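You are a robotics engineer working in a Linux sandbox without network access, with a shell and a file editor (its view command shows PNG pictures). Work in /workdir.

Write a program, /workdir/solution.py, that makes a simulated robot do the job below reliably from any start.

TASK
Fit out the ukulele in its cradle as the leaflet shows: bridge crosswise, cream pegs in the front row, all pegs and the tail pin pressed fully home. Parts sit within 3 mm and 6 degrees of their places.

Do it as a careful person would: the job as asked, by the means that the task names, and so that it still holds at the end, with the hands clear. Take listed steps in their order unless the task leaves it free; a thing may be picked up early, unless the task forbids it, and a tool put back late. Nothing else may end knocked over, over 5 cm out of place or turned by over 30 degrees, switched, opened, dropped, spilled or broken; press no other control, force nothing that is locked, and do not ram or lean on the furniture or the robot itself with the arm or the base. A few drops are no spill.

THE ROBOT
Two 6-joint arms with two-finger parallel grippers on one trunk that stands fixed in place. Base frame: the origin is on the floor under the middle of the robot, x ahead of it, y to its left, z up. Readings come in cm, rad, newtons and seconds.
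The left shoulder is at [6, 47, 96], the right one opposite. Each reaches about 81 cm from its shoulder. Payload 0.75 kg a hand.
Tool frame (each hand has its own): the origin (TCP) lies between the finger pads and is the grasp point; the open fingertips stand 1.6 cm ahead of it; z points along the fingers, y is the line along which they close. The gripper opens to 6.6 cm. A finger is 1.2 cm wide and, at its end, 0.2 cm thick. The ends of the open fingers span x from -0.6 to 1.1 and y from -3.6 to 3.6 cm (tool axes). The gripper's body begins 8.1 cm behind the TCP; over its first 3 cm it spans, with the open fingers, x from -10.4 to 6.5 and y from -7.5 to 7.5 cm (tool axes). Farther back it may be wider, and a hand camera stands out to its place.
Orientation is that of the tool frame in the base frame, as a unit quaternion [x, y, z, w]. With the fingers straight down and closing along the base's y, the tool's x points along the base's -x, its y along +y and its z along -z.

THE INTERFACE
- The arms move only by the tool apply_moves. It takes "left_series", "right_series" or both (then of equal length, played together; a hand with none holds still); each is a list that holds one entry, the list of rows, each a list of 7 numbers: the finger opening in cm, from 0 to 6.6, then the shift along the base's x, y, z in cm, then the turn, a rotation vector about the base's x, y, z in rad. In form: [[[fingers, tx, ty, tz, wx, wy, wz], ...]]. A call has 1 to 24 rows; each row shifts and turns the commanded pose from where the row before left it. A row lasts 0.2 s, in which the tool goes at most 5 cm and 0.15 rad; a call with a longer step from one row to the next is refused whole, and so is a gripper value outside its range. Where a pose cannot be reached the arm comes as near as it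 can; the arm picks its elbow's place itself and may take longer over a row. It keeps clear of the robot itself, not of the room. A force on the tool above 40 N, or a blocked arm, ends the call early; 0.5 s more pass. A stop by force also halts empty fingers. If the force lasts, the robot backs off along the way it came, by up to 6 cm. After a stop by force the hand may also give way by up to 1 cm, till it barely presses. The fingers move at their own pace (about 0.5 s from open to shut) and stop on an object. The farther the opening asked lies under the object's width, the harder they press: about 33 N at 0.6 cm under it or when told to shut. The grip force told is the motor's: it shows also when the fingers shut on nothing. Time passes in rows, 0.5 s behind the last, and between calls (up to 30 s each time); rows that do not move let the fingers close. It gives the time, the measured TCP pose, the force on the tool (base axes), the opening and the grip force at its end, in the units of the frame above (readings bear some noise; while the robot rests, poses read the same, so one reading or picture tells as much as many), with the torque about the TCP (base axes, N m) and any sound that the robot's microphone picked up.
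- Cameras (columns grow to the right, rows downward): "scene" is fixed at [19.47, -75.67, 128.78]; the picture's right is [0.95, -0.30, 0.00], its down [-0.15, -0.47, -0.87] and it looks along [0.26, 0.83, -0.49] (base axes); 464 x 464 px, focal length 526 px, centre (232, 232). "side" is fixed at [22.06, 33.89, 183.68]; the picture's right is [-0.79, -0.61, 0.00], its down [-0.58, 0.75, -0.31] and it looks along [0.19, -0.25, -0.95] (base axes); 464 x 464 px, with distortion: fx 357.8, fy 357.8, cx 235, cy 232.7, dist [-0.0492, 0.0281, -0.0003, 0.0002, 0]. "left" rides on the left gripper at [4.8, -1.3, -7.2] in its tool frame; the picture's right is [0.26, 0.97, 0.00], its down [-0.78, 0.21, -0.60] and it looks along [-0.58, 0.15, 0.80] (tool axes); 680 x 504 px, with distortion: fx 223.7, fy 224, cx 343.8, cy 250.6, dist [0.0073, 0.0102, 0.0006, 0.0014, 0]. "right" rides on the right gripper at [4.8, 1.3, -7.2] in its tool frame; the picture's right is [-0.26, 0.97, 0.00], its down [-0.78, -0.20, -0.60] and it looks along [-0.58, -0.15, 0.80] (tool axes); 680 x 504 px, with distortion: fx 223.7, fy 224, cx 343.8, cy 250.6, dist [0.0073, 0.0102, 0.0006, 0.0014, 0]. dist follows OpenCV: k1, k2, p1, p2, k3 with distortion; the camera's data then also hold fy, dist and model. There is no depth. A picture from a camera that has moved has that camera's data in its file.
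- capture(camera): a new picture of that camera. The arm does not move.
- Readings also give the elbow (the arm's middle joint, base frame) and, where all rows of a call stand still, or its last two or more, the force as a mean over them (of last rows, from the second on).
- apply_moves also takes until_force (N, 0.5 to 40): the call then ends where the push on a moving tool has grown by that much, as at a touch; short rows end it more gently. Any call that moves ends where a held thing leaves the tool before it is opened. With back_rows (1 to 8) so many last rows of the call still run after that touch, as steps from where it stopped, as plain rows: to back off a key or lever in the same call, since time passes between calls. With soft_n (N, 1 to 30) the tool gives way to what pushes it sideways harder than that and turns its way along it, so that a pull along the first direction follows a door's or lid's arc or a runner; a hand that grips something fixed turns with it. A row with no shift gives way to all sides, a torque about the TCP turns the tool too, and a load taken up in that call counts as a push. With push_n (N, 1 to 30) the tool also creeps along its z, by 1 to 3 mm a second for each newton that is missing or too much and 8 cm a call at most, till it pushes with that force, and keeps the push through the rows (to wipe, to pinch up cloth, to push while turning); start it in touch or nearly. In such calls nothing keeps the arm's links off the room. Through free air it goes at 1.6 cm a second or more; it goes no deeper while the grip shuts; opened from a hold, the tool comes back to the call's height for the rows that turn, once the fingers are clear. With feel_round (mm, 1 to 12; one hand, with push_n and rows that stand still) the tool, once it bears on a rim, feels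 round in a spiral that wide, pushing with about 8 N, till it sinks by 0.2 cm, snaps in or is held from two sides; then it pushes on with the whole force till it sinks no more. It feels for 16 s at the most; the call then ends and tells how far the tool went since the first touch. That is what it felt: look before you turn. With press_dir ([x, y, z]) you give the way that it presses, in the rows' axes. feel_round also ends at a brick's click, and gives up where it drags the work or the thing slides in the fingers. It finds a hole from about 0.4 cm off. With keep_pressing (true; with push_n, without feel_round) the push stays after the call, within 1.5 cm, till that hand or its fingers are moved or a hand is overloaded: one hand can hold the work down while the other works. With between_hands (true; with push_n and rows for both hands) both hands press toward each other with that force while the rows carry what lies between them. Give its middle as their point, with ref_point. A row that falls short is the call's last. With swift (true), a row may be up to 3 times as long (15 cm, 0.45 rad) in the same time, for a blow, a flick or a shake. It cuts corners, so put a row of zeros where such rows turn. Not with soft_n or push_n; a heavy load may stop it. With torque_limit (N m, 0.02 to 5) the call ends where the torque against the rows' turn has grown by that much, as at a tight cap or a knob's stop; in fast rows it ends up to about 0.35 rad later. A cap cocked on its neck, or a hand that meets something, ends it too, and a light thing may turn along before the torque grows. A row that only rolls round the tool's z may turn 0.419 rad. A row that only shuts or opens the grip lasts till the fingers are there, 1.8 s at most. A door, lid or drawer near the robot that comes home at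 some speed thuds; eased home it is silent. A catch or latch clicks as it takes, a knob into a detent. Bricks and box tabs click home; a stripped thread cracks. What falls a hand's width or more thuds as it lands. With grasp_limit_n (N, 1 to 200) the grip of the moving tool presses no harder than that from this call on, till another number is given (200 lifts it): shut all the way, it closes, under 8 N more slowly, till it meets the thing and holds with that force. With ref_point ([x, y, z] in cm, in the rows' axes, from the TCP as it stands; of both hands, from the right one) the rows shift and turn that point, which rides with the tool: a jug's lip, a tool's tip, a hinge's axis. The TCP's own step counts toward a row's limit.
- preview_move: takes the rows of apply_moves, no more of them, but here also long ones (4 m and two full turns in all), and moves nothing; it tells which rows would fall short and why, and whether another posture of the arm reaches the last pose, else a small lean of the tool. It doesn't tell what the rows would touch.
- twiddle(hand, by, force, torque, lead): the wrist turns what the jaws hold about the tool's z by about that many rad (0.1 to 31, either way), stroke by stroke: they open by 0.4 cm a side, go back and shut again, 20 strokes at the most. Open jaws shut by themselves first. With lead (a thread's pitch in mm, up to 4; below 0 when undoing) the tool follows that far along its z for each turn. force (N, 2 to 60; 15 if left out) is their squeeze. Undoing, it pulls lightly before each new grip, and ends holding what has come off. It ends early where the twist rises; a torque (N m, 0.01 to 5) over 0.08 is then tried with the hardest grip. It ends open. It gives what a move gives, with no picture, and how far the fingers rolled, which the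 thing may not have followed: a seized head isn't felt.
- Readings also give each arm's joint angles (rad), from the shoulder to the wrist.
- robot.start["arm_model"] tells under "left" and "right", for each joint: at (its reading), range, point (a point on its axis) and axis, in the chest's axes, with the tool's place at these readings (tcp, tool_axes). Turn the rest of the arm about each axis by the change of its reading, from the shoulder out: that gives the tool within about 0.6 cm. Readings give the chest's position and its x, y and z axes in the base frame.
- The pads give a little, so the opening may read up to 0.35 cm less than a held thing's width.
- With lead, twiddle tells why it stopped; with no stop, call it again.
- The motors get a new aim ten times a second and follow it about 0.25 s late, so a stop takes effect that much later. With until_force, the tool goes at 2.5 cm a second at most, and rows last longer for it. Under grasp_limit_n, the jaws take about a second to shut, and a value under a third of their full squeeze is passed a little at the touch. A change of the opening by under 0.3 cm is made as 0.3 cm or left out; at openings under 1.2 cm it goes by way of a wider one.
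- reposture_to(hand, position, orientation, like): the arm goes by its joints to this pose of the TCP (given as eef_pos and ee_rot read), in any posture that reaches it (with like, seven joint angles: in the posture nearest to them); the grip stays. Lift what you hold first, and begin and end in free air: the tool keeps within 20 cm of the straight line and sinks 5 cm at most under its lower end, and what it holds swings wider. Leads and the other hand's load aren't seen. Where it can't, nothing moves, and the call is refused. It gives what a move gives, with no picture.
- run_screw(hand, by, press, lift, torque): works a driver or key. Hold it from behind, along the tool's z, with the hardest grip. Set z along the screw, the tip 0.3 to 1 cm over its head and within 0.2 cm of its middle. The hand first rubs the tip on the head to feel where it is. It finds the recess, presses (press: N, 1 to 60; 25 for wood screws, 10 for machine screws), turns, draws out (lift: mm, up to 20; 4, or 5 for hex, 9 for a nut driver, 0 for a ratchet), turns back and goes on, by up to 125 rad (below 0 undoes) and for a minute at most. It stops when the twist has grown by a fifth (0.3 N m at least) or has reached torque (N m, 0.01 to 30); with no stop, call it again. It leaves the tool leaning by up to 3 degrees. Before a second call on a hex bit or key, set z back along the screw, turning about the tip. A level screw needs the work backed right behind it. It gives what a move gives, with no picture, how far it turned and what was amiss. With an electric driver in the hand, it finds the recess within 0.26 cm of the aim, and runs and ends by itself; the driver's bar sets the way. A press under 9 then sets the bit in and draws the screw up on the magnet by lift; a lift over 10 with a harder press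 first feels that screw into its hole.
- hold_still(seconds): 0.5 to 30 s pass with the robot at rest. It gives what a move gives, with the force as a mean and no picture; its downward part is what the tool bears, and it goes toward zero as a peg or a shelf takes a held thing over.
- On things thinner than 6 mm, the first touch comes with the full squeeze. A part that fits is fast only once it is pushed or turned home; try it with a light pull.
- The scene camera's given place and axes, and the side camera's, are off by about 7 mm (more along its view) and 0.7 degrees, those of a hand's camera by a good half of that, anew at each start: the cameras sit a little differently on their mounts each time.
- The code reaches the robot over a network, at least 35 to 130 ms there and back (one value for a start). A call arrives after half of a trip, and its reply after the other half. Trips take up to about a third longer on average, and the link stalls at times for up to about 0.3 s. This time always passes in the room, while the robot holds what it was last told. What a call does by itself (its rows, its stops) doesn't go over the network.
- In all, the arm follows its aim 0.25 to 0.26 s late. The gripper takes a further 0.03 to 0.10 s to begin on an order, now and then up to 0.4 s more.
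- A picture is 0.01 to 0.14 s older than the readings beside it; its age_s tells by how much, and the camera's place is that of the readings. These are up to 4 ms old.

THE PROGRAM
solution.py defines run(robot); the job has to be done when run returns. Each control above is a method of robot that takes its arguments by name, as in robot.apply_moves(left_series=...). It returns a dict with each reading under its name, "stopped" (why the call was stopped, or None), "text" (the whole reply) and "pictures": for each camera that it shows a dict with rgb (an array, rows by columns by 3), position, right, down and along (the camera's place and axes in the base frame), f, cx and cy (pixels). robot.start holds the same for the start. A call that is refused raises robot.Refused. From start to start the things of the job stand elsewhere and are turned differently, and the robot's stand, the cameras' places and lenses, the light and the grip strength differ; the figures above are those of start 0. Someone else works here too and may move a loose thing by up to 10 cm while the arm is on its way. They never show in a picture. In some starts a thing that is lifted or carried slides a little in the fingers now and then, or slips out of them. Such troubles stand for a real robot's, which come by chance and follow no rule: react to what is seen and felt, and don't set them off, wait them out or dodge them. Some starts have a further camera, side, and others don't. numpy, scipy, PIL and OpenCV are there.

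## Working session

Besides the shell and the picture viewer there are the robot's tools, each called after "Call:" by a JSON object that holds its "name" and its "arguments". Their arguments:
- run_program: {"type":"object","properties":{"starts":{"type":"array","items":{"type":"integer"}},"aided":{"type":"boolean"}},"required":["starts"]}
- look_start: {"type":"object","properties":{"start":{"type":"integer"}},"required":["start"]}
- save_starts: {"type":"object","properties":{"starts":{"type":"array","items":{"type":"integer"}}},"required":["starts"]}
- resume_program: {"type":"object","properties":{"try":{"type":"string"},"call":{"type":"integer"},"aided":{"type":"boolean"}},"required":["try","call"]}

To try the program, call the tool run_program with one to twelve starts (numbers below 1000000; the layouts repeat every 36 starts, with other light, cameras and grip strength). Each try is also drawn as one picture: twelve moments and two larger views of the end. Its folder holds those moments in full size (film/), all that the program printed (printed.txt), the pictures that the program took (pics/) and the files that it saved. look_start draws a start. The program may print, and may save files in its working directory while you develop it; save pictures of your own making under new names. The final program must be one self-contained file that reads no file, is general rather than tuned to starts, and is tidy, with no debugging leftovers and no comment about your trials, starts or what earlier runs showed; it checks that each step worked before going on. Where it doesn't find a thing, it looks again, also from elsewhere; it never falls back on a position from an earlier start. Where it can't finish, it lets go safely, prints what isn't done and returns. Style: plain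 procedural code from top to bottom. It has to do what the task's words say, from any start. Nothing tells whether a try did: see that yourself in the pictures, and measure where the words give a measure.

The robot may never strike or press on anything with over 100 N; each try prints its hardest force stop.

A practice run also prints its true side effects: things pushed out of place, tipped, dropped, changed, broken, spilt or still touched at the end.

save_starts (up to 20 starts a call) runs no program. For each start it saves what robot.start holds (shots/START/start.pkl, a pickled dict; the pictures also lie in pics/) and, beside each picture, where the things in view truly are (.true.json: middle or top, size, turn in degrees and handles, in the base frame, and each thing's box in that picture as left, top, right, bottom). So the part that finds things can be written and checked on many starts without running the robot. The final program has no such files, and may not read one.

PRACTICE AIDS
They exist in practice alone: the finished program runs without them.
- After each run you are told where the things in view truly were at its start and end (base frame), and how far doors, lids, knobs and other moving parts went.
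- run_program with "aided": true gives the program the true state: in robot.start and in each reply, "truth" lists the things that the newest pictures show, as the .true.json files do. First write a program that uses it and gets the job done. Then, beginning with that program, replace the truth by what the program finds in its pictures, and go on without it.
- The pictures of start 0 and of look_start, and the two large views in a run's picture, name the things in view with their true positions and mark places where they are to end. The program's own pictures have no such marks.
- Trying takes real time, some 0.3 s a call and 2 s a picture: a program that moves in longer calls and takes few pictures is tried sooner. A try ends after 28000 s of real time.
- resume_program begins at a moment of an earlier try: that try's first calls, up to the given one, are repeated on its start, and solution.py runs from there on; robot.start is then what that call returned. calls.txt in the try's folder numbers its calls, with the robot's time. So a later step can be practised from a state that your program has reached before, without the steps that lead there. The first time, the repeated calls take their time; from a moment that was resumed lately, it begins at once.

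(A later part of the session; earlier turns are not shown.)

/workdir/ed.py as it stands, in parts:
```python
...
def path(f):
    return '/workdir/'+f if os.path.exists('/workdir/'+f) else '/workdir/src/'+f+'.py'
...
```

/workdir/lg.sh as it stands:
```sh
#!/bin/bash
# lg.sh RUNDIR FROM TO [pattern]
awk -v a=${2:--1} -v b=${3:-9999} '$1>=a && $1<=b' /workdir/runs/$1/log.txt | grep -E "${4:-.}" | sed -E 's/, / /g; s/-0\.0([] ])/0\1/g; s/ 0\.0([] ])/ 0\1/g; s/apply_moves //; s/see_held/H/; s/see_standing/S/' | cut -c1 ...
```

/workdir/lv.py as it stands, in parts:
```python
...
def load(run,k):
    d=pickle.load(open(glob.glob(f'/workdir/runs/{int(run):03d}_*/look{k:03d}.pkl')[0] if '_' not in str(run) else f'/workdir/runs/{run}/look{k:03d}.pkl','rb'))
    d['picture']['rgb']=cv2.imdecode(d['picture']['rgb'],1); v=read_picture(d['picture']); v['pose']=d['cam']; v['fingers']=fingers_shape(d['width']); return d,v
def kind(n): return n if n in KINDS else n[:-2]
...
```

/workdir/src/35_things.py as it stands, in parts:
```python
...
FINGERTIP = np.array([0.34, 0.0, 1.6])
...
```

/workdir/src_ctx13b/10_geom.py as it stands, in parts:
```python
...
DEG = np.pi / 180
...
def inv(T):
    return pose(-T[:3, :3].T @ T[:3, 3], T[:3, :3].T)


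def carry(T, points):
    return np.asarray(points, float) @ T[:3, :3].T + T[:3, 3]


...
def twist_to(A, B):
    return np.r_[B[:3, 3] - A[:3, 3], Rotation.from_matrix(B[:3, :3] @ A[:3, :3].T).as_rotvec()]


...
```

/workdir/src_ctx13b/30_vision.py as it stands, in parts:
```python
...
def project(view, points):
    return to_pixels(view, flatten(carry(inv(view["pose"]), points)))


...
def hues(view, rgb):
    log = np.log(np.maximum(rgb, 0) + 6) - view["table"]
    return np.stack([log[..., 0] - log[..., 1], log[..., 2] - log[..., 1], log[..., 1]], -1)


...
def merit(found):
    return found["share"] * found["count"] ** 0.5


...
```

View /workdir/v/a.png

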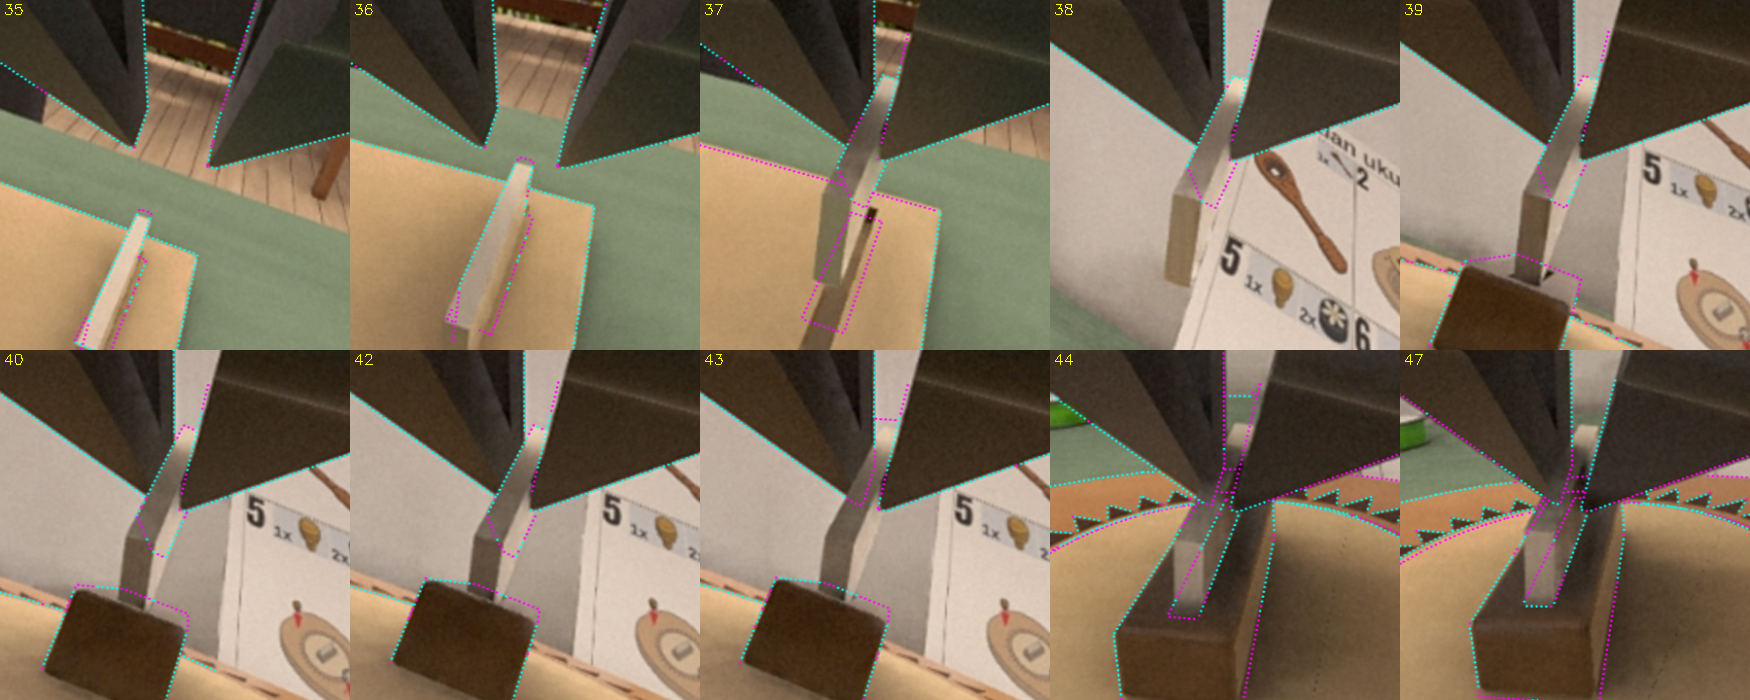

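```bash
cd /workdir; cat > t74.py <<'EOF'
"""jumps of in-hand poses"""
from lv import *
import re,os
for run in sorted(r for r in os.listdir('runs') if r[:3] in sys.argv[1:]):
    ks=[int(l.split()[0]) for l in open(f'runs/{run}/log.txt') if ' see_held ' in l]
    for k in sorted(set(ks)):
        f=f'runs/{run}/look{k:03d}.pkl'
        if not os.path.exists(f): continue
        D=pickle.load(open(f,'rb')); h=D['hand']
        if not D['fits']: continue
        kd=D['fits'][-1][0]
        if kd in('ukulele','fingers'): continue
        names=[n for n in D['before'] if kind(n)==kd and n in D['after']]
        if not names: continue
        n=min(names,key=lambda n:np.linalg.norm(D['before'][n][:3,3]-D['before'][h][:3,3]))
        A,B=inv(D['before'][h])@D['before'][n],inv(D['after'][h])@D['after'][n]
        tip=carry(inv(A),FINGERTIP); sh=np.linalg.norm(carry(B,tip)-FINGERTIP); tw=twist_to(A,B)[3:]/DEG
        if kd in('medallion','tail pin','cream peg','black peg'): tw=np.cross(A[:3,2],B[:3,2])/DEG
        if sh>0.45 or np.linalg.norm(tw)>10:
            print(run[:3],run[9:],k,kd[:5],'sh %.2f'%sh,'rot',tw.round(0),' '.join('%.2f/%d'%(x[3]['share'],x[3]['count']) for x in D['fits'] if x[0]==kd),flush=True)
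EOF
python3 t74.py 036 037 038 039 | head -100
```

```text
036 200 40 saddl sh 0.79 rot [ 1. -6. -0.] 0.48/26 0.82/55
036 203 11 sound sh 0.63 rot [0. 2. 0.] 0.26/104 0.83/303
036 203 19 fretb sh 1.07 rot [ 0. -0. -0.] 0.53/84 0.82/137
036 203 29 fretb sh 0.65 rot [ 5. -6.  2.] 0.56/129 0.68/318
036 203 37 fretb sh 1.10 rot [ 1. -0.  0.] 0.51/82 0.70/117
036 203 44 fretb sh 0.20 rot [  4. -10.   3.] 0.58/85 0.73/158
036 204 40 saddl sh 0.75 rot [ 1. -6.  1.] 0.32/18 0.67/39
036 207 70 tail  sh 0.63 rot [ 0. -3. -0.] 0.46/20 0.95/52
036 211 50 saddl sh 0.65 rot [ 1. -8.  0.] 0.74/37 0.89/48
037 232 82 medal sh 0.12 rot [ 1. 13. -1.] 0.23/36 0.82/71
038 219 11 sound sh 0.47 rot [-1.  0. -1.] 0.22/76 0.91/346
038 219 42 saddl sh 0.74 rot [ 2. -6. -1.] 0.54/28 0.63/40
038 220 103 medal sh 0.08 rot [-0. 11.  0.] 0.18/16 0.53/23
038 221 46 saddl sh 0.50 rot [ 1. -3.  0.] 0.76/52 0.79/54
038 223 44 saddl sh 0.06 rot [-6.  3.  9.] 0.44/22 0.79/26
038 223 45 saddl sh 0.73 rot [ 6. -7. -8.] 0.23/11 0.86/51
038 225 51 saddl sh 0.67 rot [ 1. -8. -0.] 0.50/24 0.75/43
038 226 79 fretb sh 1.11 rot [2. 0. 0.] 0.49/162 0.44/150 0.44/150 0.07/24 0.14/40 0.47/160 0.47/160 0.13/15 0.49/162
038 227 25 fretb sh 1.76 rot [-0.  0.  1.] 0.50/276 0.22/21 0.20/26 0.19/20 0.52/282 0.52/282 0.50/254 0.50/254 0.50/276
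038 227 43 fretb sh 0.67 rot [-3. -0.  3.] 0.55/261 0.20/22 0.16/38 0.56/263 0.56/263 0.30/130 0.51/211 0.51/211 0.00/0 0.09/13 0.17/52 0.28/119 0.29/107 0.43/163 0.43/163 0.00/0 0.55/261
038 227 97 fretb sh 0.80 rot [ 1. -0.  1.] 0.53/220 0.21/22 0.20/21 0.20/68 0.62/287 0.62/287 0.46/186 0.46/186 0.00/0 0.22/26 0.21/26 0.19/66 0.28/92 0.41/149 0.41/149 0.00/0 0.53/220
038 227 106 fretb sh 0.57 rot [0. 0. 0.] 0.62/295 0.17/28 0.11/33 0.50/214 0.50/214 0.08/32 0.16/31 0.00/0 0.20/20 0.16/51 0.25/88 0.09/31 0.29/75 0.00/0 0.62/295
038 228 43 saddl sh 0.71 rot [ 1. -5.  0.] 0.27/17 0.66/42
038 231 43 saddl sh 0.62 rot [ 1. -7.  1.] 0.50/31 0.82/53
038 233 70 fretb sh 1.03 rot [ 1. -0. -1.] 0.51/238 0.20/25 0.26/84 0.10/29 0.12/37 0.03/17 0.51/238
038 233 135 saddl sh 0.79 rot [ 0. -6.  1.] 0.39/18 0.84/49
039 257 27 nut sh 0.72 rot [1. 2. 1.] 0.60/27 0.87/41
039 257 46 saddl sh 0.58 rot [ 2. -7. -1.] 0.46/22 0.84/46
039 257 73 tail  sh 0.09 rot [  1. -12.  -0.] 0.38/27 0.72/52
039 258 37 saddl sh 0.48 rot [-8. 43.  8.] 0.41/24 0.46/28 0.41/24 0.55/26
039 258 43 saddl sh 3.46 rot [ 11. -41. -17.] 0.40/18 0.44/20 0.40/18 0.78/32
039 258 47 saddl sh 5.08 rot [-16. -62.   6.] 0.45/26 0.54/30 0.45/26 0.74/147
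039 261 35 saddl sh 0.84 rot [ 1. -6. -0.] 0.57/29 0.79/50
039 263 47 saddl sh 0.69 rot [ 1. -7.  1.] 0.32/20 0.73/47
039 271 41 saddl sh 0.75 rot [ 2. -1. -1.] 0.52/34 0.78/52
```

```bash
cd /workdir; cat > t75.py <<'EOF'
"""Mahalanobis distances of slack fits that were taken"""
from lv import *
import re,os,collections
R=collections.defaultdict(list)
for run in sorted(r for r in os.listdir('runs') if r[:3] in sys.argv[1:]):
    for f in sorted(glob.glob(f'runs/{run}/look*.pkl')):
        D=pickle.load(open(f,'rb')); F=D['fits']
        for a,b in zip(F,F[1:]):
            if a[0]==b[0] and np.allclose(a[1],b[1]) and np.trace(b[2])>1.2*np.trace(a[2]) and a[3]['share']<0.8 and merit(b[3])>1.35*merit(a[3]) and b[3]['share']>0.45 and b[3]['count']>=12:
                d=twist_to(b[1],b[3]['pose']); m=np.sqrt(d@np.linalg.solve(b[2],d)); R[a[0]].append((m,run[:3]+'/'+run[9:]+'/'+f[-7:-4],a[3]['share'],b[3]['share'],b[3]['count']))
for k,v in R.items():
    v.sort(); print(k,len(v),np.percentile([x[0] for x in v],[50,75,90]).round(1),' | '.join('%.1f %s %.2f>%.2f/%d'%x for x in v[-7:]))
EOF
python3 t75.py 035 036 037 038 039; cat > /tmp/x.py <<'EOF'
import sys; sys.path.insert(0,'/workdir')
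from lv import *
for k in (37,38,39,44):
    D,v=load('039_start258',k); D0,_=load('039_start258',37); T=D['after']['left']@inv(D0['before']['left'])@D0['before']['saddle']
    hue=hues(v,cv2.GaussianBlur(v['rgb'],(0,0),0.7))
    for P in ([2.2,0,0.4],[2.2,0,1.4],[-2.2,0,0.4],[-2.2,0,1.4],[1.5,0,1.9],[-1.5,0,1.9]):
        x,y=project(v,carry(T,P)).round().astype(int); print(k,P,hue[y,x].round(2),end=' ')
    print()
EOF
python3 /tmp/x.py
```

```text
ukulele 192 [0.3 0.7 1.4] 1.8 038/222/118 0.00>0.56/56 | 1.9 036/203/016 0.25>0.71/151 | 2.0 039/266/086 0.35>0.56/97 | 2.0 039/266/063 0.29>0.86/385 | 2.7 038/231/043 0.33>0.90/725 | 3.4 038/219/053 0.56>0.74/158 | 3.6 036/203/100 0.34>0.62/138
saddle 49 [1.3 2.5 3. ] 2.8 036/200/040 0.48>0.82/55 | 3.0 039/261/035 0.57>0.79/50 | 3.2 038/223/044 0.44>0.79/26 | 3.9 038/223/045 0.23>0.86/51 | 4.3 039/258/037 0.41>0.55/26 | 7.8 039/258/047 0.45>0.74/147 | 8.4 039/258/043 0.40>0.78/32
soundboard 22 [1.6 2.6 4.7] 2.5 039/258/116 0.16>0.82/133 | 2.6 038/219/059 0.49>0.83/296 | 2.6 038/219/053 0.23>0.60/56 | 3.8 039/258/047 0.37>0.66/223 | 4.8 039/258/045 0.40>0.71/241 | 4.9 039/258/204 0.14>0.67/268 | 10.2 039/258/119 0.19>0.74/208
medallion 47 [0.8 1.1 1.3] 1.2 038/219/128 0.26>0.69/101 | 1.2 039/270/092 0.20>0.70/39 | 1.3 036/209/091 0.43>0.94/160 | 1.3 038/221/090 0.45>0.78/121 | 1.4 038/220/103 0.18>0.53/23 | 1.8 037/232/082 0.23>0.82/71 | 2.2 039/266/078 0.47>0.80/115
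black peg 42 [0.7 0.8 1. ] 0.9 038/221/117 0.66>0.82/33 | 0.9 038/222/130 0.39>0.80/35 | 1.0 038/225/144 0.59>0.85/32 | 1.0 036/207/120 0.68>0.88/36 | 1.1 036/207/112 0.64>0.82/41 | 1.1 038/219/140 0.50>0.74/29 | 1.2 037/249/120 0.48>0.86/43
fretboard 14 [1.4 3.1 3.8] 1.7 036/203/042 0.55>0.74/100 | 2.2 036/203/028 0.31>0.65/140 | 2.5 036/203/044 0.58>0.73/158 | 3.3 036/203/029 0.56>0.68/318 | 3.6 036/203/019 0.53>0.82/137 | 3.9 036/203/037 0.51>0.70/117 | 6.2 036/203/058 0.32>0.75/206
tail pin 17 [0.8 1.  1.3] 0.9 038/225/078 0.45>0.59/50 | 0.9 036/204/073 0.36>0.71/55 | 1.0 037/218/057 0.54>0.64/64 | 1.0 037/218/062 0.46>0.64/60 | 1.0 036/205/055 0.47>0.86/72 | 1.6 039/257/073 0.38>0.72/52 | 2.1 036/207/070 0.46>0.95/52
cream peg 36 [0.8 1.  1.2] 1.0 036/207/139 0.36>0.76/37 | 1.2 038/223/150 0.75>0.93/40 | 1.2 037/239/144 0.16>0.73/35 | 1.2 039/257/185 0.49>0.85/34 | 1.3 039/258/357 0.41>0.79/33 | 1.3 037/239/138 0.49>0.68/43 | 1.4 037/218/129 0.76>0.96/46
nut 41 [0.8 1.2 1.6] 1.5 036/207/031 0.58>0.75/49 | 1.5 039/271/032 0.59>0.77/43 | 1.6 039/270/038 0.59>0.89/48 | 1.6 038/233/125 0.51>0.67/42 | 1.6 039/262/035 0.52>0.92/34 | 1.9 039/269/031 0.53>0.88/51 | 2.5 039/257/027 0.60>0.87/41
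37 [2.2, 0, 0.4] [ 0.23 -0.08 -0.29] 37 [2.2, 0, 1.4] [ 0.26  0.11 -0.26] 37 [-2.2, 0, 0.4] [ 0.31 -0.05 -0.95] 37 [-2.2, 0, 1.4] [ 0.24  0.11 -0.04] 37 [1.5, 0, 1.9] [ 0.27  0.06 -0.69] 37 [-1.5, 0, 1.9] [0.23 0.12 0.34] 
38 [2.2, 0, 0.4] [ 0.32 -0.05 -0.29] 38 [2.2, 0, 1.4] [ 0.25  0.13 -0.1 ] 38 [-2.2, 0, 0.4] [ 0.25  0.07 -0.93] 38 [-2.2, 0, 1.4] [0.22 0.13 0.17] 38 [1.5, 0, 1.9] [ 0.25  0.13 -0.34] 38 [-1.5, 0, 1.9] [0.22 0.14 0.53] 
39 [2.2, 0, 0.4] [ 0.47 -0.14 -0.72] 39 [2.2, 0, 1.4] [ 0.32  0.1  -0.33] 39 [-2.2, 0, 0.4] [ 0.44 -0.07 -1.24] 39 [-2.2, 0, 1.4] [0.33 0.07 0.05] 39 [1.5, 0, 1.9] [ 0.35  0.08 -0.5 ] 39 [-1.5, 0, 1.9] [0.3  0.09 0.44] 
44 [2.2, 0, 0.4] [ 0.26  0.1  -0.12] 44 [2.2, 0, 1.4] [ 0.22  0.12 -0.34] 44 [-2.2, 0, 0.4] [ 0.26  0.1  -1.61] 44 [-2.2, 0, 1.4] [ 0.25  0.11 -0.11] 44 [1.5, 0, 1.9] [ 0.24  0.14 -0.9 ] 44 [-1.5, 0, 1.9] [0.25 0.08 0.11] 
```

```bash
cd /workdir; W=140 ./lg.sh 039_start258 75 236 | grep -v -E "sink|survey" | grep -E "enter|pick|set_down|find|inspect|line_up|=====|press" | sed -E "s/apply_moves//; s/'stopped in row/row/" | head -80; rm -f v/a.png; python3 lv.py 039_start258 57 60 61 63 64 70 116 119 124 125 r=150 n=5 s=350
```

```text
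76 line_up 30 +2.51 +0.29 h +10.09 +10.48 r +6.7 -4.3 +2.6
83 line_up 31 +2.76 +0.25 h +10.52 +10.96 r +6.4 -5.1 +2.2
90 line_up 30 +2.69 +0.53 h +9.78 +10.13 r +7.0 -3.8 +3.3
97 line_up 30 +2.44 +0.21 h +9.65 +10.05 r +6.6 -4.5 +2.2
104 line_up 30 +3.01 +0.36 h +9.63 +9.80 r +7.3 -1.3 +6.0
105 enter ----- saddle False 339
108 set_down True [40.64 11.43 74.34] [40.58 11.57 74.45] 90.13 uku 0.91/288 sad 0.99/96 sad 0.99/96
112 pick saddle True right cost 33.79 w 4.4 tilt 60.83 False
115 line_up 3 -0.24 +0.13 h +0.75 +1.07 r -5.6 +3.6 -0.2
117 line_up 3 -0.15 +0.11 h +0.62 +0.91 r -5.8 +3.2 -0.6
124 line_up 31 -0.01 +0.86 h +5.56 +5.69 r -3.1 +1.5 +0.7
131 line_up 31 +0.36 +0.98 h +5.76 +5.88 r -2.6 +1.4 +0.0
138 line_up 31 -0.06 +0.47 h +4.63 +4.76 r -3.9 +1.4 -0.2
145 line_up 31 +0.19 +0.76 h +5.13 +5.28 r -3.3 +1.7 +0.5
152 line_up 31 +0.20 +0.90 h +5.21 +5.38 r -3.2 +1.9 -0.1
159 line_up 31 +0.29 +0.69 h +5.51 +5.63 r -3.1 +1.3 +0.3
166 line_up 31 -0.10 +0.61 h +3.74 +3.93 r -4.2 +2.1 -0.1
173 line_up 31 -0.46 +0.42 h +3.15 +3.36 r -4.5 +2.3 +0.1
174 enter ----- saddle False 324
177 set_down True [40.57 11.56 74.48] [40.59 11.61 74.55] 89.16 uku 0.73/116 sad 0.98/88 sad 0.98/88
181 pick saddle True left cost 33.0 w 4.4 tilt 55.0 True
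184 set_down True [44.0 2.0 74.14] [44.04 2.09 73.89] 10.95 uku 0.10/47 sad 0.94/111 sad 0.94/111
187 pick saddle True left cost 1.24 w 0.4 tilt 31.2 False
191 line_up 8 -0.25 -0.02 h +0.56 +0.89 r +6.0 +3.8 -0.0
193 line_up 5 -0.27 -0.00 h +0.76 +1.11 r +6.3 +4.0 +0.2
195 line_up 4 -0.18 -0.11 h +0.92 +1.23 r +5.8 +3.6 +0.3
197 line_up 3 -0.19 +0.16 h +0.56 +0.87 r +5.8 +3.6 +0.2
199 line_up 3 -0.36 +0.10 h +0.78 +1.08 r +6.0 +3.4 +0.6
203 line_up 14 -0.14 -0.04 h +0.93 +1.25 r +6.1 +3.7 -0.2
206 line_up 9 -0.25 +0.04 h +0.86 +1.15 r +5.7 +3.3 +0.2
209 line_up 10 -0.19 -0.08 h +0.48 +0.81 r +6.2 +3.7 +0.6
212 line_up 8 +0.02 +0.24 h +0.63 +0.91 r +5.9 +3.1 -0.2
214 line_up 2 -0.43 -0.03 h +0.71 +1.00 r +6.4 +3.2 -0.1
215 enter ----- saddle False 338
218 set_down True [43.98 2.3 74.14] [43.79 2.52 74.37] 2.4 uku 0.86/394 sad 0.90/80 sad 0.90/80
221 pick saddle True left cost 1.13 w 0.4 tilt 31.01 False
224 line_up 2 -0.22 +0.15 h +0.72 +1.02 r +6.3 +3.4 +0.2
225 enter ----- saddle True 13
226 inspect saddle True proud 0.01 -0.13 -0.00 h -0.66 -0.59 r -1.1 -0.8 -0.5 uku 0.97/623 sou 0.93/332 sad 0.87/40
227 inspect saddle True proud -0.11 +0.02 +0.01 h -0.77 -0.71 r -0.8 -0.6 0 uku 0.88/446 sou 0.85/158 sad 0.95/39
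227 fit_part ===== saddle True 1274 calls; now 1443 t 2471.8 cpu 187.13 wall 2651.1
230 pick soundboard True left cost 1.23 w 1.8 tilt 28.11 False
233 line_up 2 -0.23 -0.04 h +0.51 +0.98 r 0 +2.7 -0.2
234 enter ----- soundboard True 10
235 inspect soundboard True proud 0.04 -0.01 -0.06 h -0.65 -0.56 r +0.0 +0.5 -0.4 uku 0.96/942 sou 0.87/233
235 fit_part ===== soundboard True 29 calls; now 1472 t 2512.8 cpu 191.47 wall 2696.51
```

View /workdir/v/a.png

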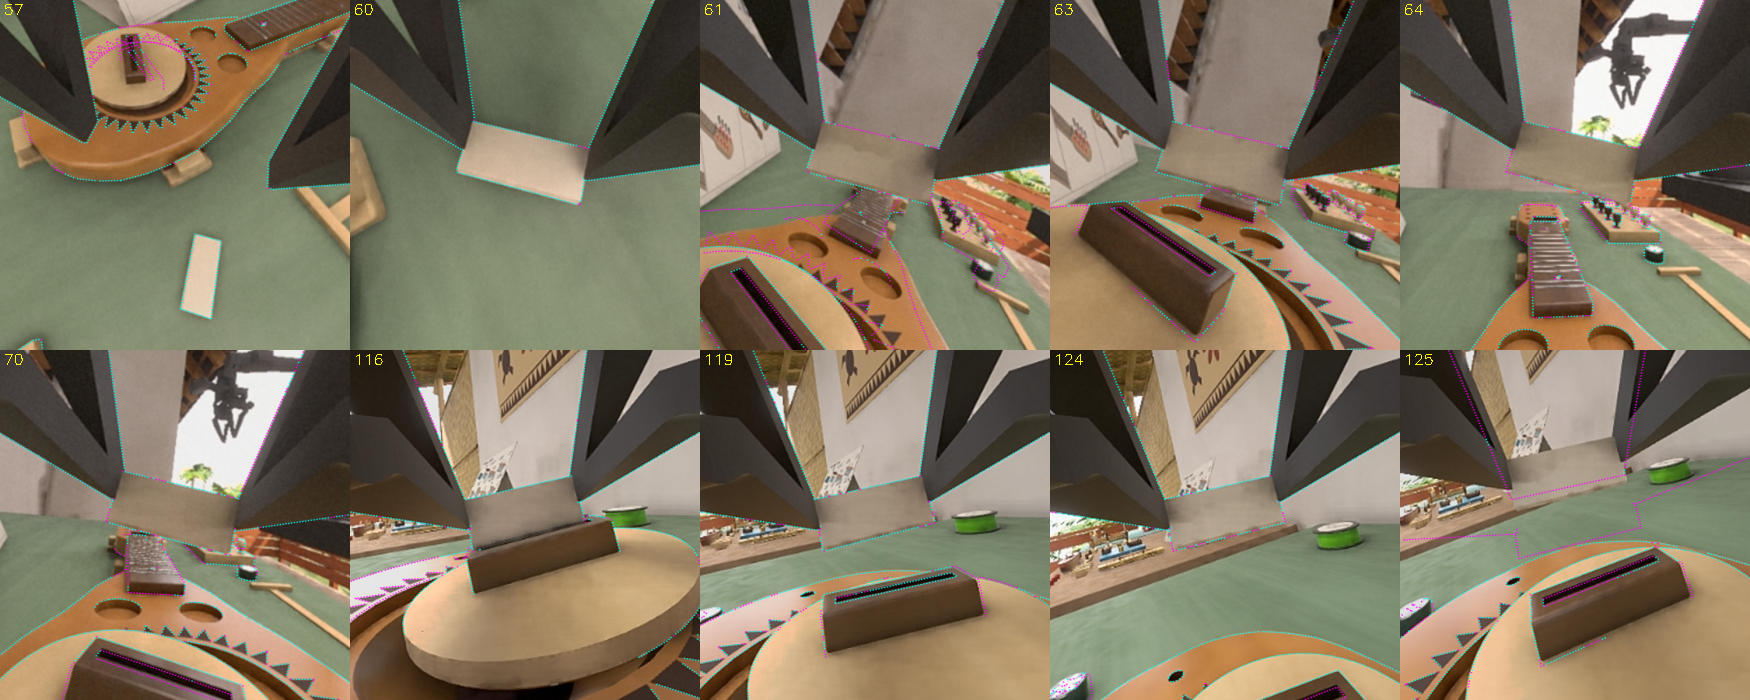

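```bash
cd /workdir; cat t66.py; cat src/60_plan.py; grep -h " line_up " runs/03[5-9]_*/log.txt | awk '{x=$4<0?-$4:$4;y=$5<0?-$5:$5; if(x>0.8||y>0.7||$7>1.25||$7<0.2) n++} END{print n,NR}'; grep " line_up " runs/03[5-9]_*/log.txt | grep -v 258 | awk '{x=$4<0?-$4:$4;y=$5<0?-$5:$5; if(x>0.8||y>0.7||$7>1.25||$7<0.2) print}' | cut -c6-120
```

```text
"""replays the in-hand tracking of a part: t66.py NAME RUNS..."""
from ws import *
import re
def held_looks(run,name):
    seqs=[];cur=[];L=open(f'/workdir/runs/{run}/log.txt').read().split('\n')
    on=False;lastH=None
    for l in L:
        p=l.split()
        if len(p)<2: continue
        if p[1]=='see_held':
            lastH=int(p[0])
            if on and lastH not in cur: cur.append(lastH)
        if p[1]=='pick':
            on=l.split(' ',2)[2].startswith(name+' True')
            if on: cur=[lastH]; seqs.append(cur)
        if p[1] in('fit_part','inspect'): on=False
    return seqs
def replay(run,name,ks,form=None,verbose=False):
    out=[];local=None
    for k in ks:
        w,v,D=world_at(run,k); t=w['things'][name]; arm=v['arm']; put(w,arm,arm['local'],spread(1e-3,1e-2))
        if form is not None: t['form']=form
        if local is None:
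            local=inv(D['before'][D['hand']])@D['before'][name]; put(w,t,arm['local']@local,np.zeros((6,6)),arm); loosen(w,t,slackness(t,0.1,2))
        else:
            put(w,t,arm['local']@local,np.zeros((6,6)),arm); w['cov'][t['slot'],t['slot']]=cov
        loosen(w,t,slackness(t,0.015,0.4)); a=sighting(w,v,t)
        ok=any(locate(w,v,t,0.45,slackness(t,*s)) for s in ((0.3,8),(0.7,20)))
        b=sighting(w,v,t,start=place_of(t))
        d=twist_to(inv(t['local'])@pose(FINGERTIP),inv(local)@pose(FINGERTIP)); local=t['local']; cov=w['cov'][t['slot'],t['slot']].copy()
        out.append((k,a['share'],b['share'],b['count'],np.linalg.norm(d[:3]),np.linalg.norm(d[3:])/DEG))
    return out
def tell(out): return ' '.join('%d:%.2f'%(k,b)+('' if s<0.2 and r<2.5 else '(J%.1f/%.0f from %.2f)'%(s,r,a)) for k,a,b,c,s,r in out)
if __name__=='__main__':
    for run in sys.argv[2:]:
        for ks in held_looks(run,sys.argv[1]): print(run[4:],tell(replay(run,sys.argv[1],ks[:12])),flush=True)
# ---------------------------------------------------------------- choosing hand, grip and way

AWKWARD, HOPELESS = 12.0, 50.0
FINGER_ROOM = 0.5


def gripper_points(opening):
    """Points on the gripper in the tool's frame, and the room that each needs below it."""
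    fingers = [(x, side * (opening / 2 + share * (0.18 + 0.44 * back)), 1.6 - back) for back in (0, 0.5, 1.2, 2.2, 3.5, 5, 7)
               for x in np.linspace(-0.165 - 0.36 * back, 0.84 + 0.2 * back, 3 + int(back)) for share in (0, 1) for side in (-1, 1)]
    body = [(x, y, z) for x in np.linspace(-10.4, 6.5, 9) for y in np.linspace(-7.5, 7.5, 8) for z in (-8.1, -15)]
    points = np.array(fingers + body)
    return points, 0.12 * (1.6 - points[:, 2])


def widened(heights, by):
    size = 2 * int(round(by / MAP_STEP)) + 1
    return cv2.dilate(heights, cv2.getStructuringElement(cv2.MORPH_ELLIPSE, (size, size)))


def headroom(heights, tools, points, room):
    """The least gap under the points of each of a stack of tools."""
    placed = np.einsum("nij,kj->nki", tools[:, :3, :3], points) + tools[:, None, :3, 3]
    return (placed[..., 2] - under(heights, placed) - room).min(1)


def strain(arm, tools):
    """How awkward each of a stack of tool poses is for the arm."""
    wrist = tools[..., 0, 3] - arm["links"]["hand"] * tools[..., 0, 2]
    total = np.maximum((23 - wrist) / 1.5, 0) ** 2 + HOPELESS * (wrist < 19)
    for q in (joints_for(arm["links"], tools), joints_for(arm["links"], as_read(arm, tools))):
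        inside = np.minimum(q - arm["links"]["limits"][:, 0], arm["links"]["limits"][:, 1] - q).min(-1)
        elbow, twist, pitch, roll = q[..., 2], np.abs(q[..., 3]), q[..., 4], np.abs(q[..., 5])
        excess = [(0.95 - elbow) / 0.3, (0.6 - elbow) / 0.08, (0.7 - pitch) / 0.3, (0.3 - pitch) / 0.04,
                  (twist - 0.7) / 0.7, (twist - 1.4) / 0.1, (roll - 1.2) / 1.5, (0.2 - inside) / 0.05]
        total = total + sum(np.maximum(e, 0) ** 2 for e in excess) / 2 + HOPELESS * ((elbow < 0.3) | (pitch < 0.2))
    return total


def grips_of(part, tumbled):
    """Poses of the tool in the part's frame, the width that each pinches, and its drawback.
    The fingers had better reach past the axis of a round part, which they would else squeeze away."""
    grips = []
    for point, closing, width, drawback in part["pinches"]:
        for y in (closing, -closing):
            for tilt in range(-180, 180, 5) if tumbled else range(-60, 61, 5):
                axes = turn(-y * tilt * DEG) @ np.c_[np.cross(y, -UP), y, -UP]
                past = 0.35 * is_round(part) * axes[:, 2] * [1, 1, 0]
                grips.append((pose(point + past - axes @ FINGERTIP, axes), width, drawback))
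                if is_round(part):
                    grips.append((pose(point - axes @ FINGERTIP, axes), width, drawback + 0.1 + 25 * past @ past))
    return [np.array(column) for column in zip(*grips)]


def twins(part, T):
    return np.array([T @ spin("z", degrees) for degrees in range(0, 360, part["alike"])])


def grip_costs(arm, grips, poses, heights, spare):
    """The cost of each grip on a part at each pose, with the fingers that much wider open than the part."""
    tools = poses[:, None] @ grips[0]
    tilt, skewed = np.arcsin(np.clip(-tools[..., 2, 0], -1, 1)) / DEG, np.abs(tools[..., 2, 1])
    excess = [(tilt - 12) / 42, (12 - tilt) / 25, (tilt - 35) / 17, (-20 - tilt) / 3, (skewed - 0.12) / 0.2]
    costs = strain(arm, tools) + sum(np.maximum(e, 0) ** 2 for e in excess) + HOPELESS * ((tools[..., 2, 2] > -0.45) | (skewed > 0.4))
    for width in np.unique(grips[1]):
        rows = (costs < HOPELESS) & (grips[1] == width)
        for by, gap in ((0.2, 0.0), (0.6, 0.2)) if rows.any() else ():
            room = headroom(widened(heights, by), tools[rows], *gripper_points(min(width + spare, WIDE_OPEN)))
            costs[rows] += np.minimum((np.maximum(gap - room, 0) / 0.1) ** 2, 2 * HOPELESS if gap == 0 else 1.5)
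    return costs


def radial(arm, T):
    """The level direction from the arm's shoulder to a pose."""
    return unit((T[:3, 3] - arm["links"]["shoulder"]) * [1, 1, 0])


def far_side(arm, part, seat):
    """From a seat's middle toward its edge or corner that is farthest from the shoulder, in the seat's axes."""
    way = radial(arm, seat) @ seat[:3, :3]
    return (way if is_round(part) else np.sign(way)) * [1, 1, 0]


def canted(arm, part, seat, cant, points):
    """The part at its seat with its far side dipped by the cant, raised till the lowest of the points is level with the seat."""
    T = pose(axes=turn(np.cross(UP, far_side(arm, part, seat) * [*cant, 0]) * DEG))
    return seat @ shifted(T, -carry(T, points)[:, 2].min() * UP)


def seatings(arm, part):
    """The ways in which an arm may bring a part into its seat."""
    return [dict(pose=canted(arm, part, seat, cant, corners_of(part["form"])), cant=cant, drawback=1.5 * k)
            for seat in twins(part, place_of(part["host"]) @ part["seat"] @ pose((0.05 if part["slotted"] else 0.25) * UP))
            for k, cant in enumerate(part["cants"])]


def goal_costs(arm, grips, goals, heights):
    costs = grip_costs(arm, grips, np.array([goal["pose"] for goal in goals]), heights, FINGER_ROOM)
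    return costs + [[goal["drawback"]] for goal in goals]


def plan_transfer(world, part, goals=None, start=None):
    """The best hand and grip to take the part from where it is, or from the start, to its seat or to one of the goals.
    Grips that were tried before cost more."""
    heights, starts, plans = height_map(world, part), twins(part, place_of(part) if start is None else start), []
    grips = grips_of(part, lean(starts[0]) > 45)
    for arm in world["arms"]:
        ends = goals or seatings(arm, part)
        picks, places = grip_costs(arm, grips, starts, heights, 2 * FINGER_ROOM), goal_costs(arm, grips, ends, heights)
        for tool in part["tried"]:
            picks += np.exp(-((starts[:, None] @ grips[0] - tool)[..., :3, :3] ** 2).sum((-1, -2)) / 0.15)
        total = picks.min(0) + places.min(0) + grips[2]
        k = total.argmin()
        plans.append(dict(arm=arm, grip=grips[0][k], width=grips[1][k], cost=total[k], start=starts[picks[:, k].argmin()],
                          goal=ends[places[:, k].argmin()]["pose"]))
    return min(plans, key=lambda plan: plan["cost"])


def best_goal(world, part, goals):
    """The goal that suits the grip in which the part is held."""
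    grips = inv(part["local"])[None], np.array([part["pinched"]])
    return goals[goal_costs(part["hand"], grips, goals, height_map(world, part)).argmin()]


def reach_for(arms, point):
    """The arm that best puts its fingertips on a point, and the most upright pose in which it does so with ease."""
    tilts, options = np.arange(0, 55, 5), []
    for arm in arms:
        tools = np.array([pointing(arm, *point, tilt, 1) @ pose(-FINGERTIP) for tilt in tilts])
        costs = strain(arm, tools) + (tilts / 25) ** 2
        options.append((costs.min(), arm, tools[costs.argmin()]))
    return min(options, key=lambda option: option[0])[1:]


def travel(world, arm, goal, load=None):
    """Takes the hand to the goal, as high over the things as it and its load need."""
    regain(world, arm)
    points, room = gripper_points(arm["width"])
    if load is not None:
        corners = carry(load["local"], corners_of(load["form"]))
        points, room = np.r_[points, corners], np.r_[room, np.zeros(len(corners))]
    heights, here, best = widened(height_map(world, load), 1.5), arm["local"], None
    for level in max(here[2, 3], goal[2, 3]) + np.array([0, 2, 4, 7, 11, 16]):
        way = [shifted(T, (level - T[2, 3]) * UP) for T in (here, goal)]
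        path = path_through(dict(arm, q=joints_for(arm["links"], as_read(arm, way[0])), local=way[0]), way[1:], 1.5)
        tools = np.array([twisted(tool_at(arm["links"], q), misreading(arm)) for q in path])
        gap = min(headroom(heights, tools, points, room).min(), 1.5)
        if best is None or gap > best[0] + 0.1:
            best = gap, [T for T, end in zip(way, (here, goal)) if level - end[2, 3] > 0.5]
        if gap >= 1.5:
            break
    return move(world, arm, *best[1], goal)


21 820
036_start211/log.txt:57 line_up 30 -0.54 +0.09 h +1.33 +1.62 r +6.0 +3.1 -2.2
036_start211/log.txt:64 line_up 30 -0.49 -0.04 h +1.47 +1.72 r +5.2 +2.6 -2.4
038_start219/log.txt:50 line_up 30 -0.84 +0.43 h +1.25 +1.56 r +6.5 +3.3 -2.1
038_start231/log.txt:50 line_up 30 -0.41 -0.23 h +2.42 +2.65 r +4.9 +2.4 -2.6
039_start257/log.txt:54 line_up 30 -0.26 -0.09 h +1.35 +1.62 r +5.7 +3.0 -0.6
```

```bash
cd /workdir; W=160 ./lg.sh 039_start257 44 60 | grep -v -E "sink|survey" | head -40;  W=160 ./lg.sh 038_start231 41 60 | grep -v -E "sink|survey" | head -40; rm -f v/a.png; python3 lv.py 039_start257 45 46 47 48 49 50 51 52 53 54 r=110 n=5 s=350
```

```text
44 S True [38.76 29.06 74.5] uku 0.00/0 blo 0.82/184 sad 0.70/26
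45 S True [38.79 29.07 74.5] uku 0.00/0 blo 0.80/236 sad 0.67/31
46 H -16.74 +21.00 h -2.37 -1.78 r +2.0 +7.5 +0.3 F [-4 2 -8] w 0.34 [1.32 0 2.4] sou 0.00/0 sad 0.46/22 sad 0.84/46
46 pick saddle True left cost 1.75 w 0.4 tilt 31.06 False
47 H -1.09 +0.50 h +4.76 +4.92 r +5.3 -1.7 -1.7 F [-14 14 1] w 0.34 [1.31 0 2.42] sou 0.87/240 sad 0.65/35 sad 0.62/34
48 H -0.24 +0.08 h +1.35 +1.69 r +7.2 +3.6 -2.8 F [-17 19 2] w 0.34 [1.32 0.02 2.42] uku 0.97/944 sou 0.89/226 sad 0.93/52
49 H -0.01 -0.23 h +2.00 +2.22 r +5.4 +2.4 -0.8 F [-8 9 3] w 0.34 [1.31 0.02 2.43] uku 0.97/886 sou 0.88/242 sad 0.87/48
50 H -0.32 -0.01 h +1.19 +1.47 r +6.0 +3.1 -0.9 F [-2 3 0] w 0.34 [1.31 0.02 2.43] uku 0.97/964 sou 0.88/213 sad 0.95/52
51 H -0.04 -0.30 h +2.23 +2.45 r +5.3 +2.4 -0.8 F [5 -5 -2] w 0.34 [1.3 0.02 2.44] uku 0.98/895 sou 0.87/238 sad 0.87/48
52 H -0.38 -0.04 h +1.48 +1.79 r +6.1 +3.3 -1.3 F [-8 8 -2] w 0.34 [1.3 0.02 2.43] uku 0.97/945 sou 0.89/216 sad 0.93/51
53 H -0.23 -0.15 h +1.76 +2.02 r +5.3 +2.9 -0.5 F [-3 4 -6] w 0.34 [1.31 0.02 2.43] uku 0.98/926 sou 0.85/226 sad 0.93/51
54 H -0.26 -0.09 h +1.35 +1.62 r +5.7 +3.0 -0.6 F [8 -9 3] w 0.34 [1.3 0.02 2.43] uku 0.97/969 sou 0.89/221 sad 0.96/53
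54 line_up 30 -0.26 -0.09 h +1.35 +1.62 r +5.7 +3.0 -0.6
55 H -0.45 +0.08 h -0.72 -0.06 r +7.7 +8.1 +0.3 F [14 -15 11] w 0.34 [1.46 0.05 2.23] sou 0.91/166 sad 0.75/21 sad 0.93/26
56 H -0.23 +0.17 h +0.45 +0.79 r +5.7 +3.8 -0.7 F [-21 23 1] w 0.34 [1.39 0.03 2.31] uku 0.97/988 sou 0.90/205 sad 0.91/49
56 line_up 5 -0.23 +0.17 h +0.45 +0.79 r +5.7 +3.8 -0.7
57 H +0.21 +0.06 h -0.82 -0.51 r +5.0 +3.6 -0.7 F [3 -3 7] w 0.34 [1.39 0.04 2.31] uku 0.97/1039 sou 0.92/197 sad 0.85/22
57 push_in 0 +0.21 +0.06 h -0.82 -0.51 r +5.0 +3.6 -0.7
57 enter ----- saddle True 58
58 inspect saddle True proud 0.04 -0.13 +0.01 h -0.61 -0.56 r -0.6 +0.6 -0.1 uku 0.98/843 sou 0.90/237 sad 0.94/44
59 inspect saddle True proud -0.06 +0.03 +0.01 h -0.70 -0.66 r -1.1 -0.4 0 uku 0.89/611 sou 0.94/80 sad 1.00/36
59 fit_part ===== saddle True 83 calls; now 308 t 488.1 cpu 53.67 wall 613.5
41 S True [34.58 24.16 74.49] uku 0.00/0 blo 0.79/241 sad 0.63/31
42 H -16.68 +21.30 h -2.14 -2.13 r +0.4 +0.2 +0.8 F [-3 2 -8] w 0.33 [1.19 0.01 2.54] sou 0.00/0 sad 0.49/28 sad 0.55/33
42 pick saddle True left cost 1.94 w 0.4 tilt 30.74 False
43 H -2.28 +0.33 h +4.78 +5.29 r +3.0 -6.4 -3.5 F [-14 20 2] w 0.33 [1.6 0.02 2.3] sou 0.98/227 sad 0.50/31 sad 0.82/53
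44 H -0.24 -0.03 h +2.33 +2.55 r +5.3 +2.4 -2.8 F [-4 3 4] w 0.33 [1.59 0.02 2.3] sou 0.87/271 sad 0.77/50 sad 0.75/50
45 H -0.52 +0.00 h +1.88 +2.15 r +5.5 +3.0 -2.5 F [-6 8 3] w 0.33 [1.59 0.02 2.29] sou 0.89/250 sad 0.77/50 sad 0.76/50
46 H -0.48 +0.04 h +1.80 +2.07 r +5.8 +2.9 -2.7 F [14 -18 -2] w 0.33 [1.59 0.02 2.29] sou 0.91/265 sad 0.78/51 sad 0.78/52
47 H -0.74 +0.32 h +1.01 +1.32 r +6.2 +3.3 -2.4 F [-1 0 -4] w 0.33 [1.59 0.02 2.29] uku 0.95/960 sou 0.88/230 sad 0.85/56
48 H -0.48 +0.05 h +1.69 +1.97 r +5.8 +2.9 -2.8 F [3 -4 4] w 0.33 [1.59 0.02 2.28] uku 0.93/881 sou 0.90/262 sad 0.80/53
49 H -0.40 -0.02 h +2.23 +2.46 r +5.4 +2.5 -2.7 F [13 -16 -3] w 0.33 [1.59 0.02 2.29] sou 0.88/265 sad 0.71/47 sad 0.71/47
50 H -0.41 -0.23 h +2.42 +2.65 r +4.9 +2.4 -2.6 F [2 -2 3] w 0.33 [1.59 0.01 2.29] sou 0.90/259 sad 0.75/49 sad 0.76/50
50 line_up 30 -0.41 -0.23 h +2.42 +2.65 r +4.9 +2.4 -2.6
51 H -0.05 +0.06 h -0.58 -0.34 r +3.9 +2.7 -1.8 F [-2 1 -1] w 0.33 [1.59 0.01 2.28] sou 0.90/232 sad 0.72/23 sad 0.70/26
51 push_in 3 +0.03 +0.06 h -0.58 -0.35 r +3.8 +2.6 -1.8
51 enter ----- saddle True 46
52 inspect saddle True proud 0.4 -0.15 +0.03 h -0.70 -0.20 r -0.4 +6.6 -0.2 uku 0.94/822 sou 0.84/246 sad 0.90/44
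53 inspect saddle True proud 0.62 -0.32 +0.02 h -0.70 +0.02 r +0.4 +9.4 +0.1 uku 0.87/598 sou 1.00/92 sad 0.93/38
54 S True [50.77 2.85 78.69] uku 0.89/804 sad 0.96/52 sad 0.96/52
55 S True [50.78 2.84 78.68] uku 0.93/869 sad 0.89/50 sad 0.89/50
56 H -0.52 +0.07 h +1.67 +2.52 r -0.1 +11.1 -0.3 F [-3 3 -8] w 0.33 [1.07 -0.01 2.44] sou 0.91/247 sad 0.69/36 sad 0.70/37
56 pick saddle True left cost 0.68 w 0.4 tilt 35.74 False
57 H -0.02 -0.01 h +5.13 +5.47 r +5.7 +3.9 -0.9 F [-16 26 0] w 0.33 [1.09 -0.01 2.43] uku 0.92/713 sou 0.83/301 sad 0.83/43
58 H -0.11 +0.18 h +1.40 +1.72 r +5.7 +3.7 -0.1 F [4 -7 5] w 0.33 [1.09 -0.01 2.42] sou 0.92/248 sad 0.69/36 sad 0.69/36
59 H -0.33 +0.13 h +0.51 +0.85 r +6.2 +3.8 0 F [-10 17 3] w 0.33 [1.09 -0.01 2.42] sou 0.91/215 sad 0.77/40 sad 0.75/39
59 line_up 2 -0.33 +0.13 h +0.51 +0.85 r +6.2 +3.8 -0.0
60 H -0.14 +0.02 h -0.70 -0.36 r +6.1 +3.8 -0.3 F [4 -5 6] w 0.33 [1.1 -0.01 2.41] sou 0.92/169 sad 0.66/19 sad 0.71/20
60 push_in 0 -0.14 +0.02 h -0.70 -0.36 r +6.1 +3.8 -0.3
60 enter ----- saddle True 14
```

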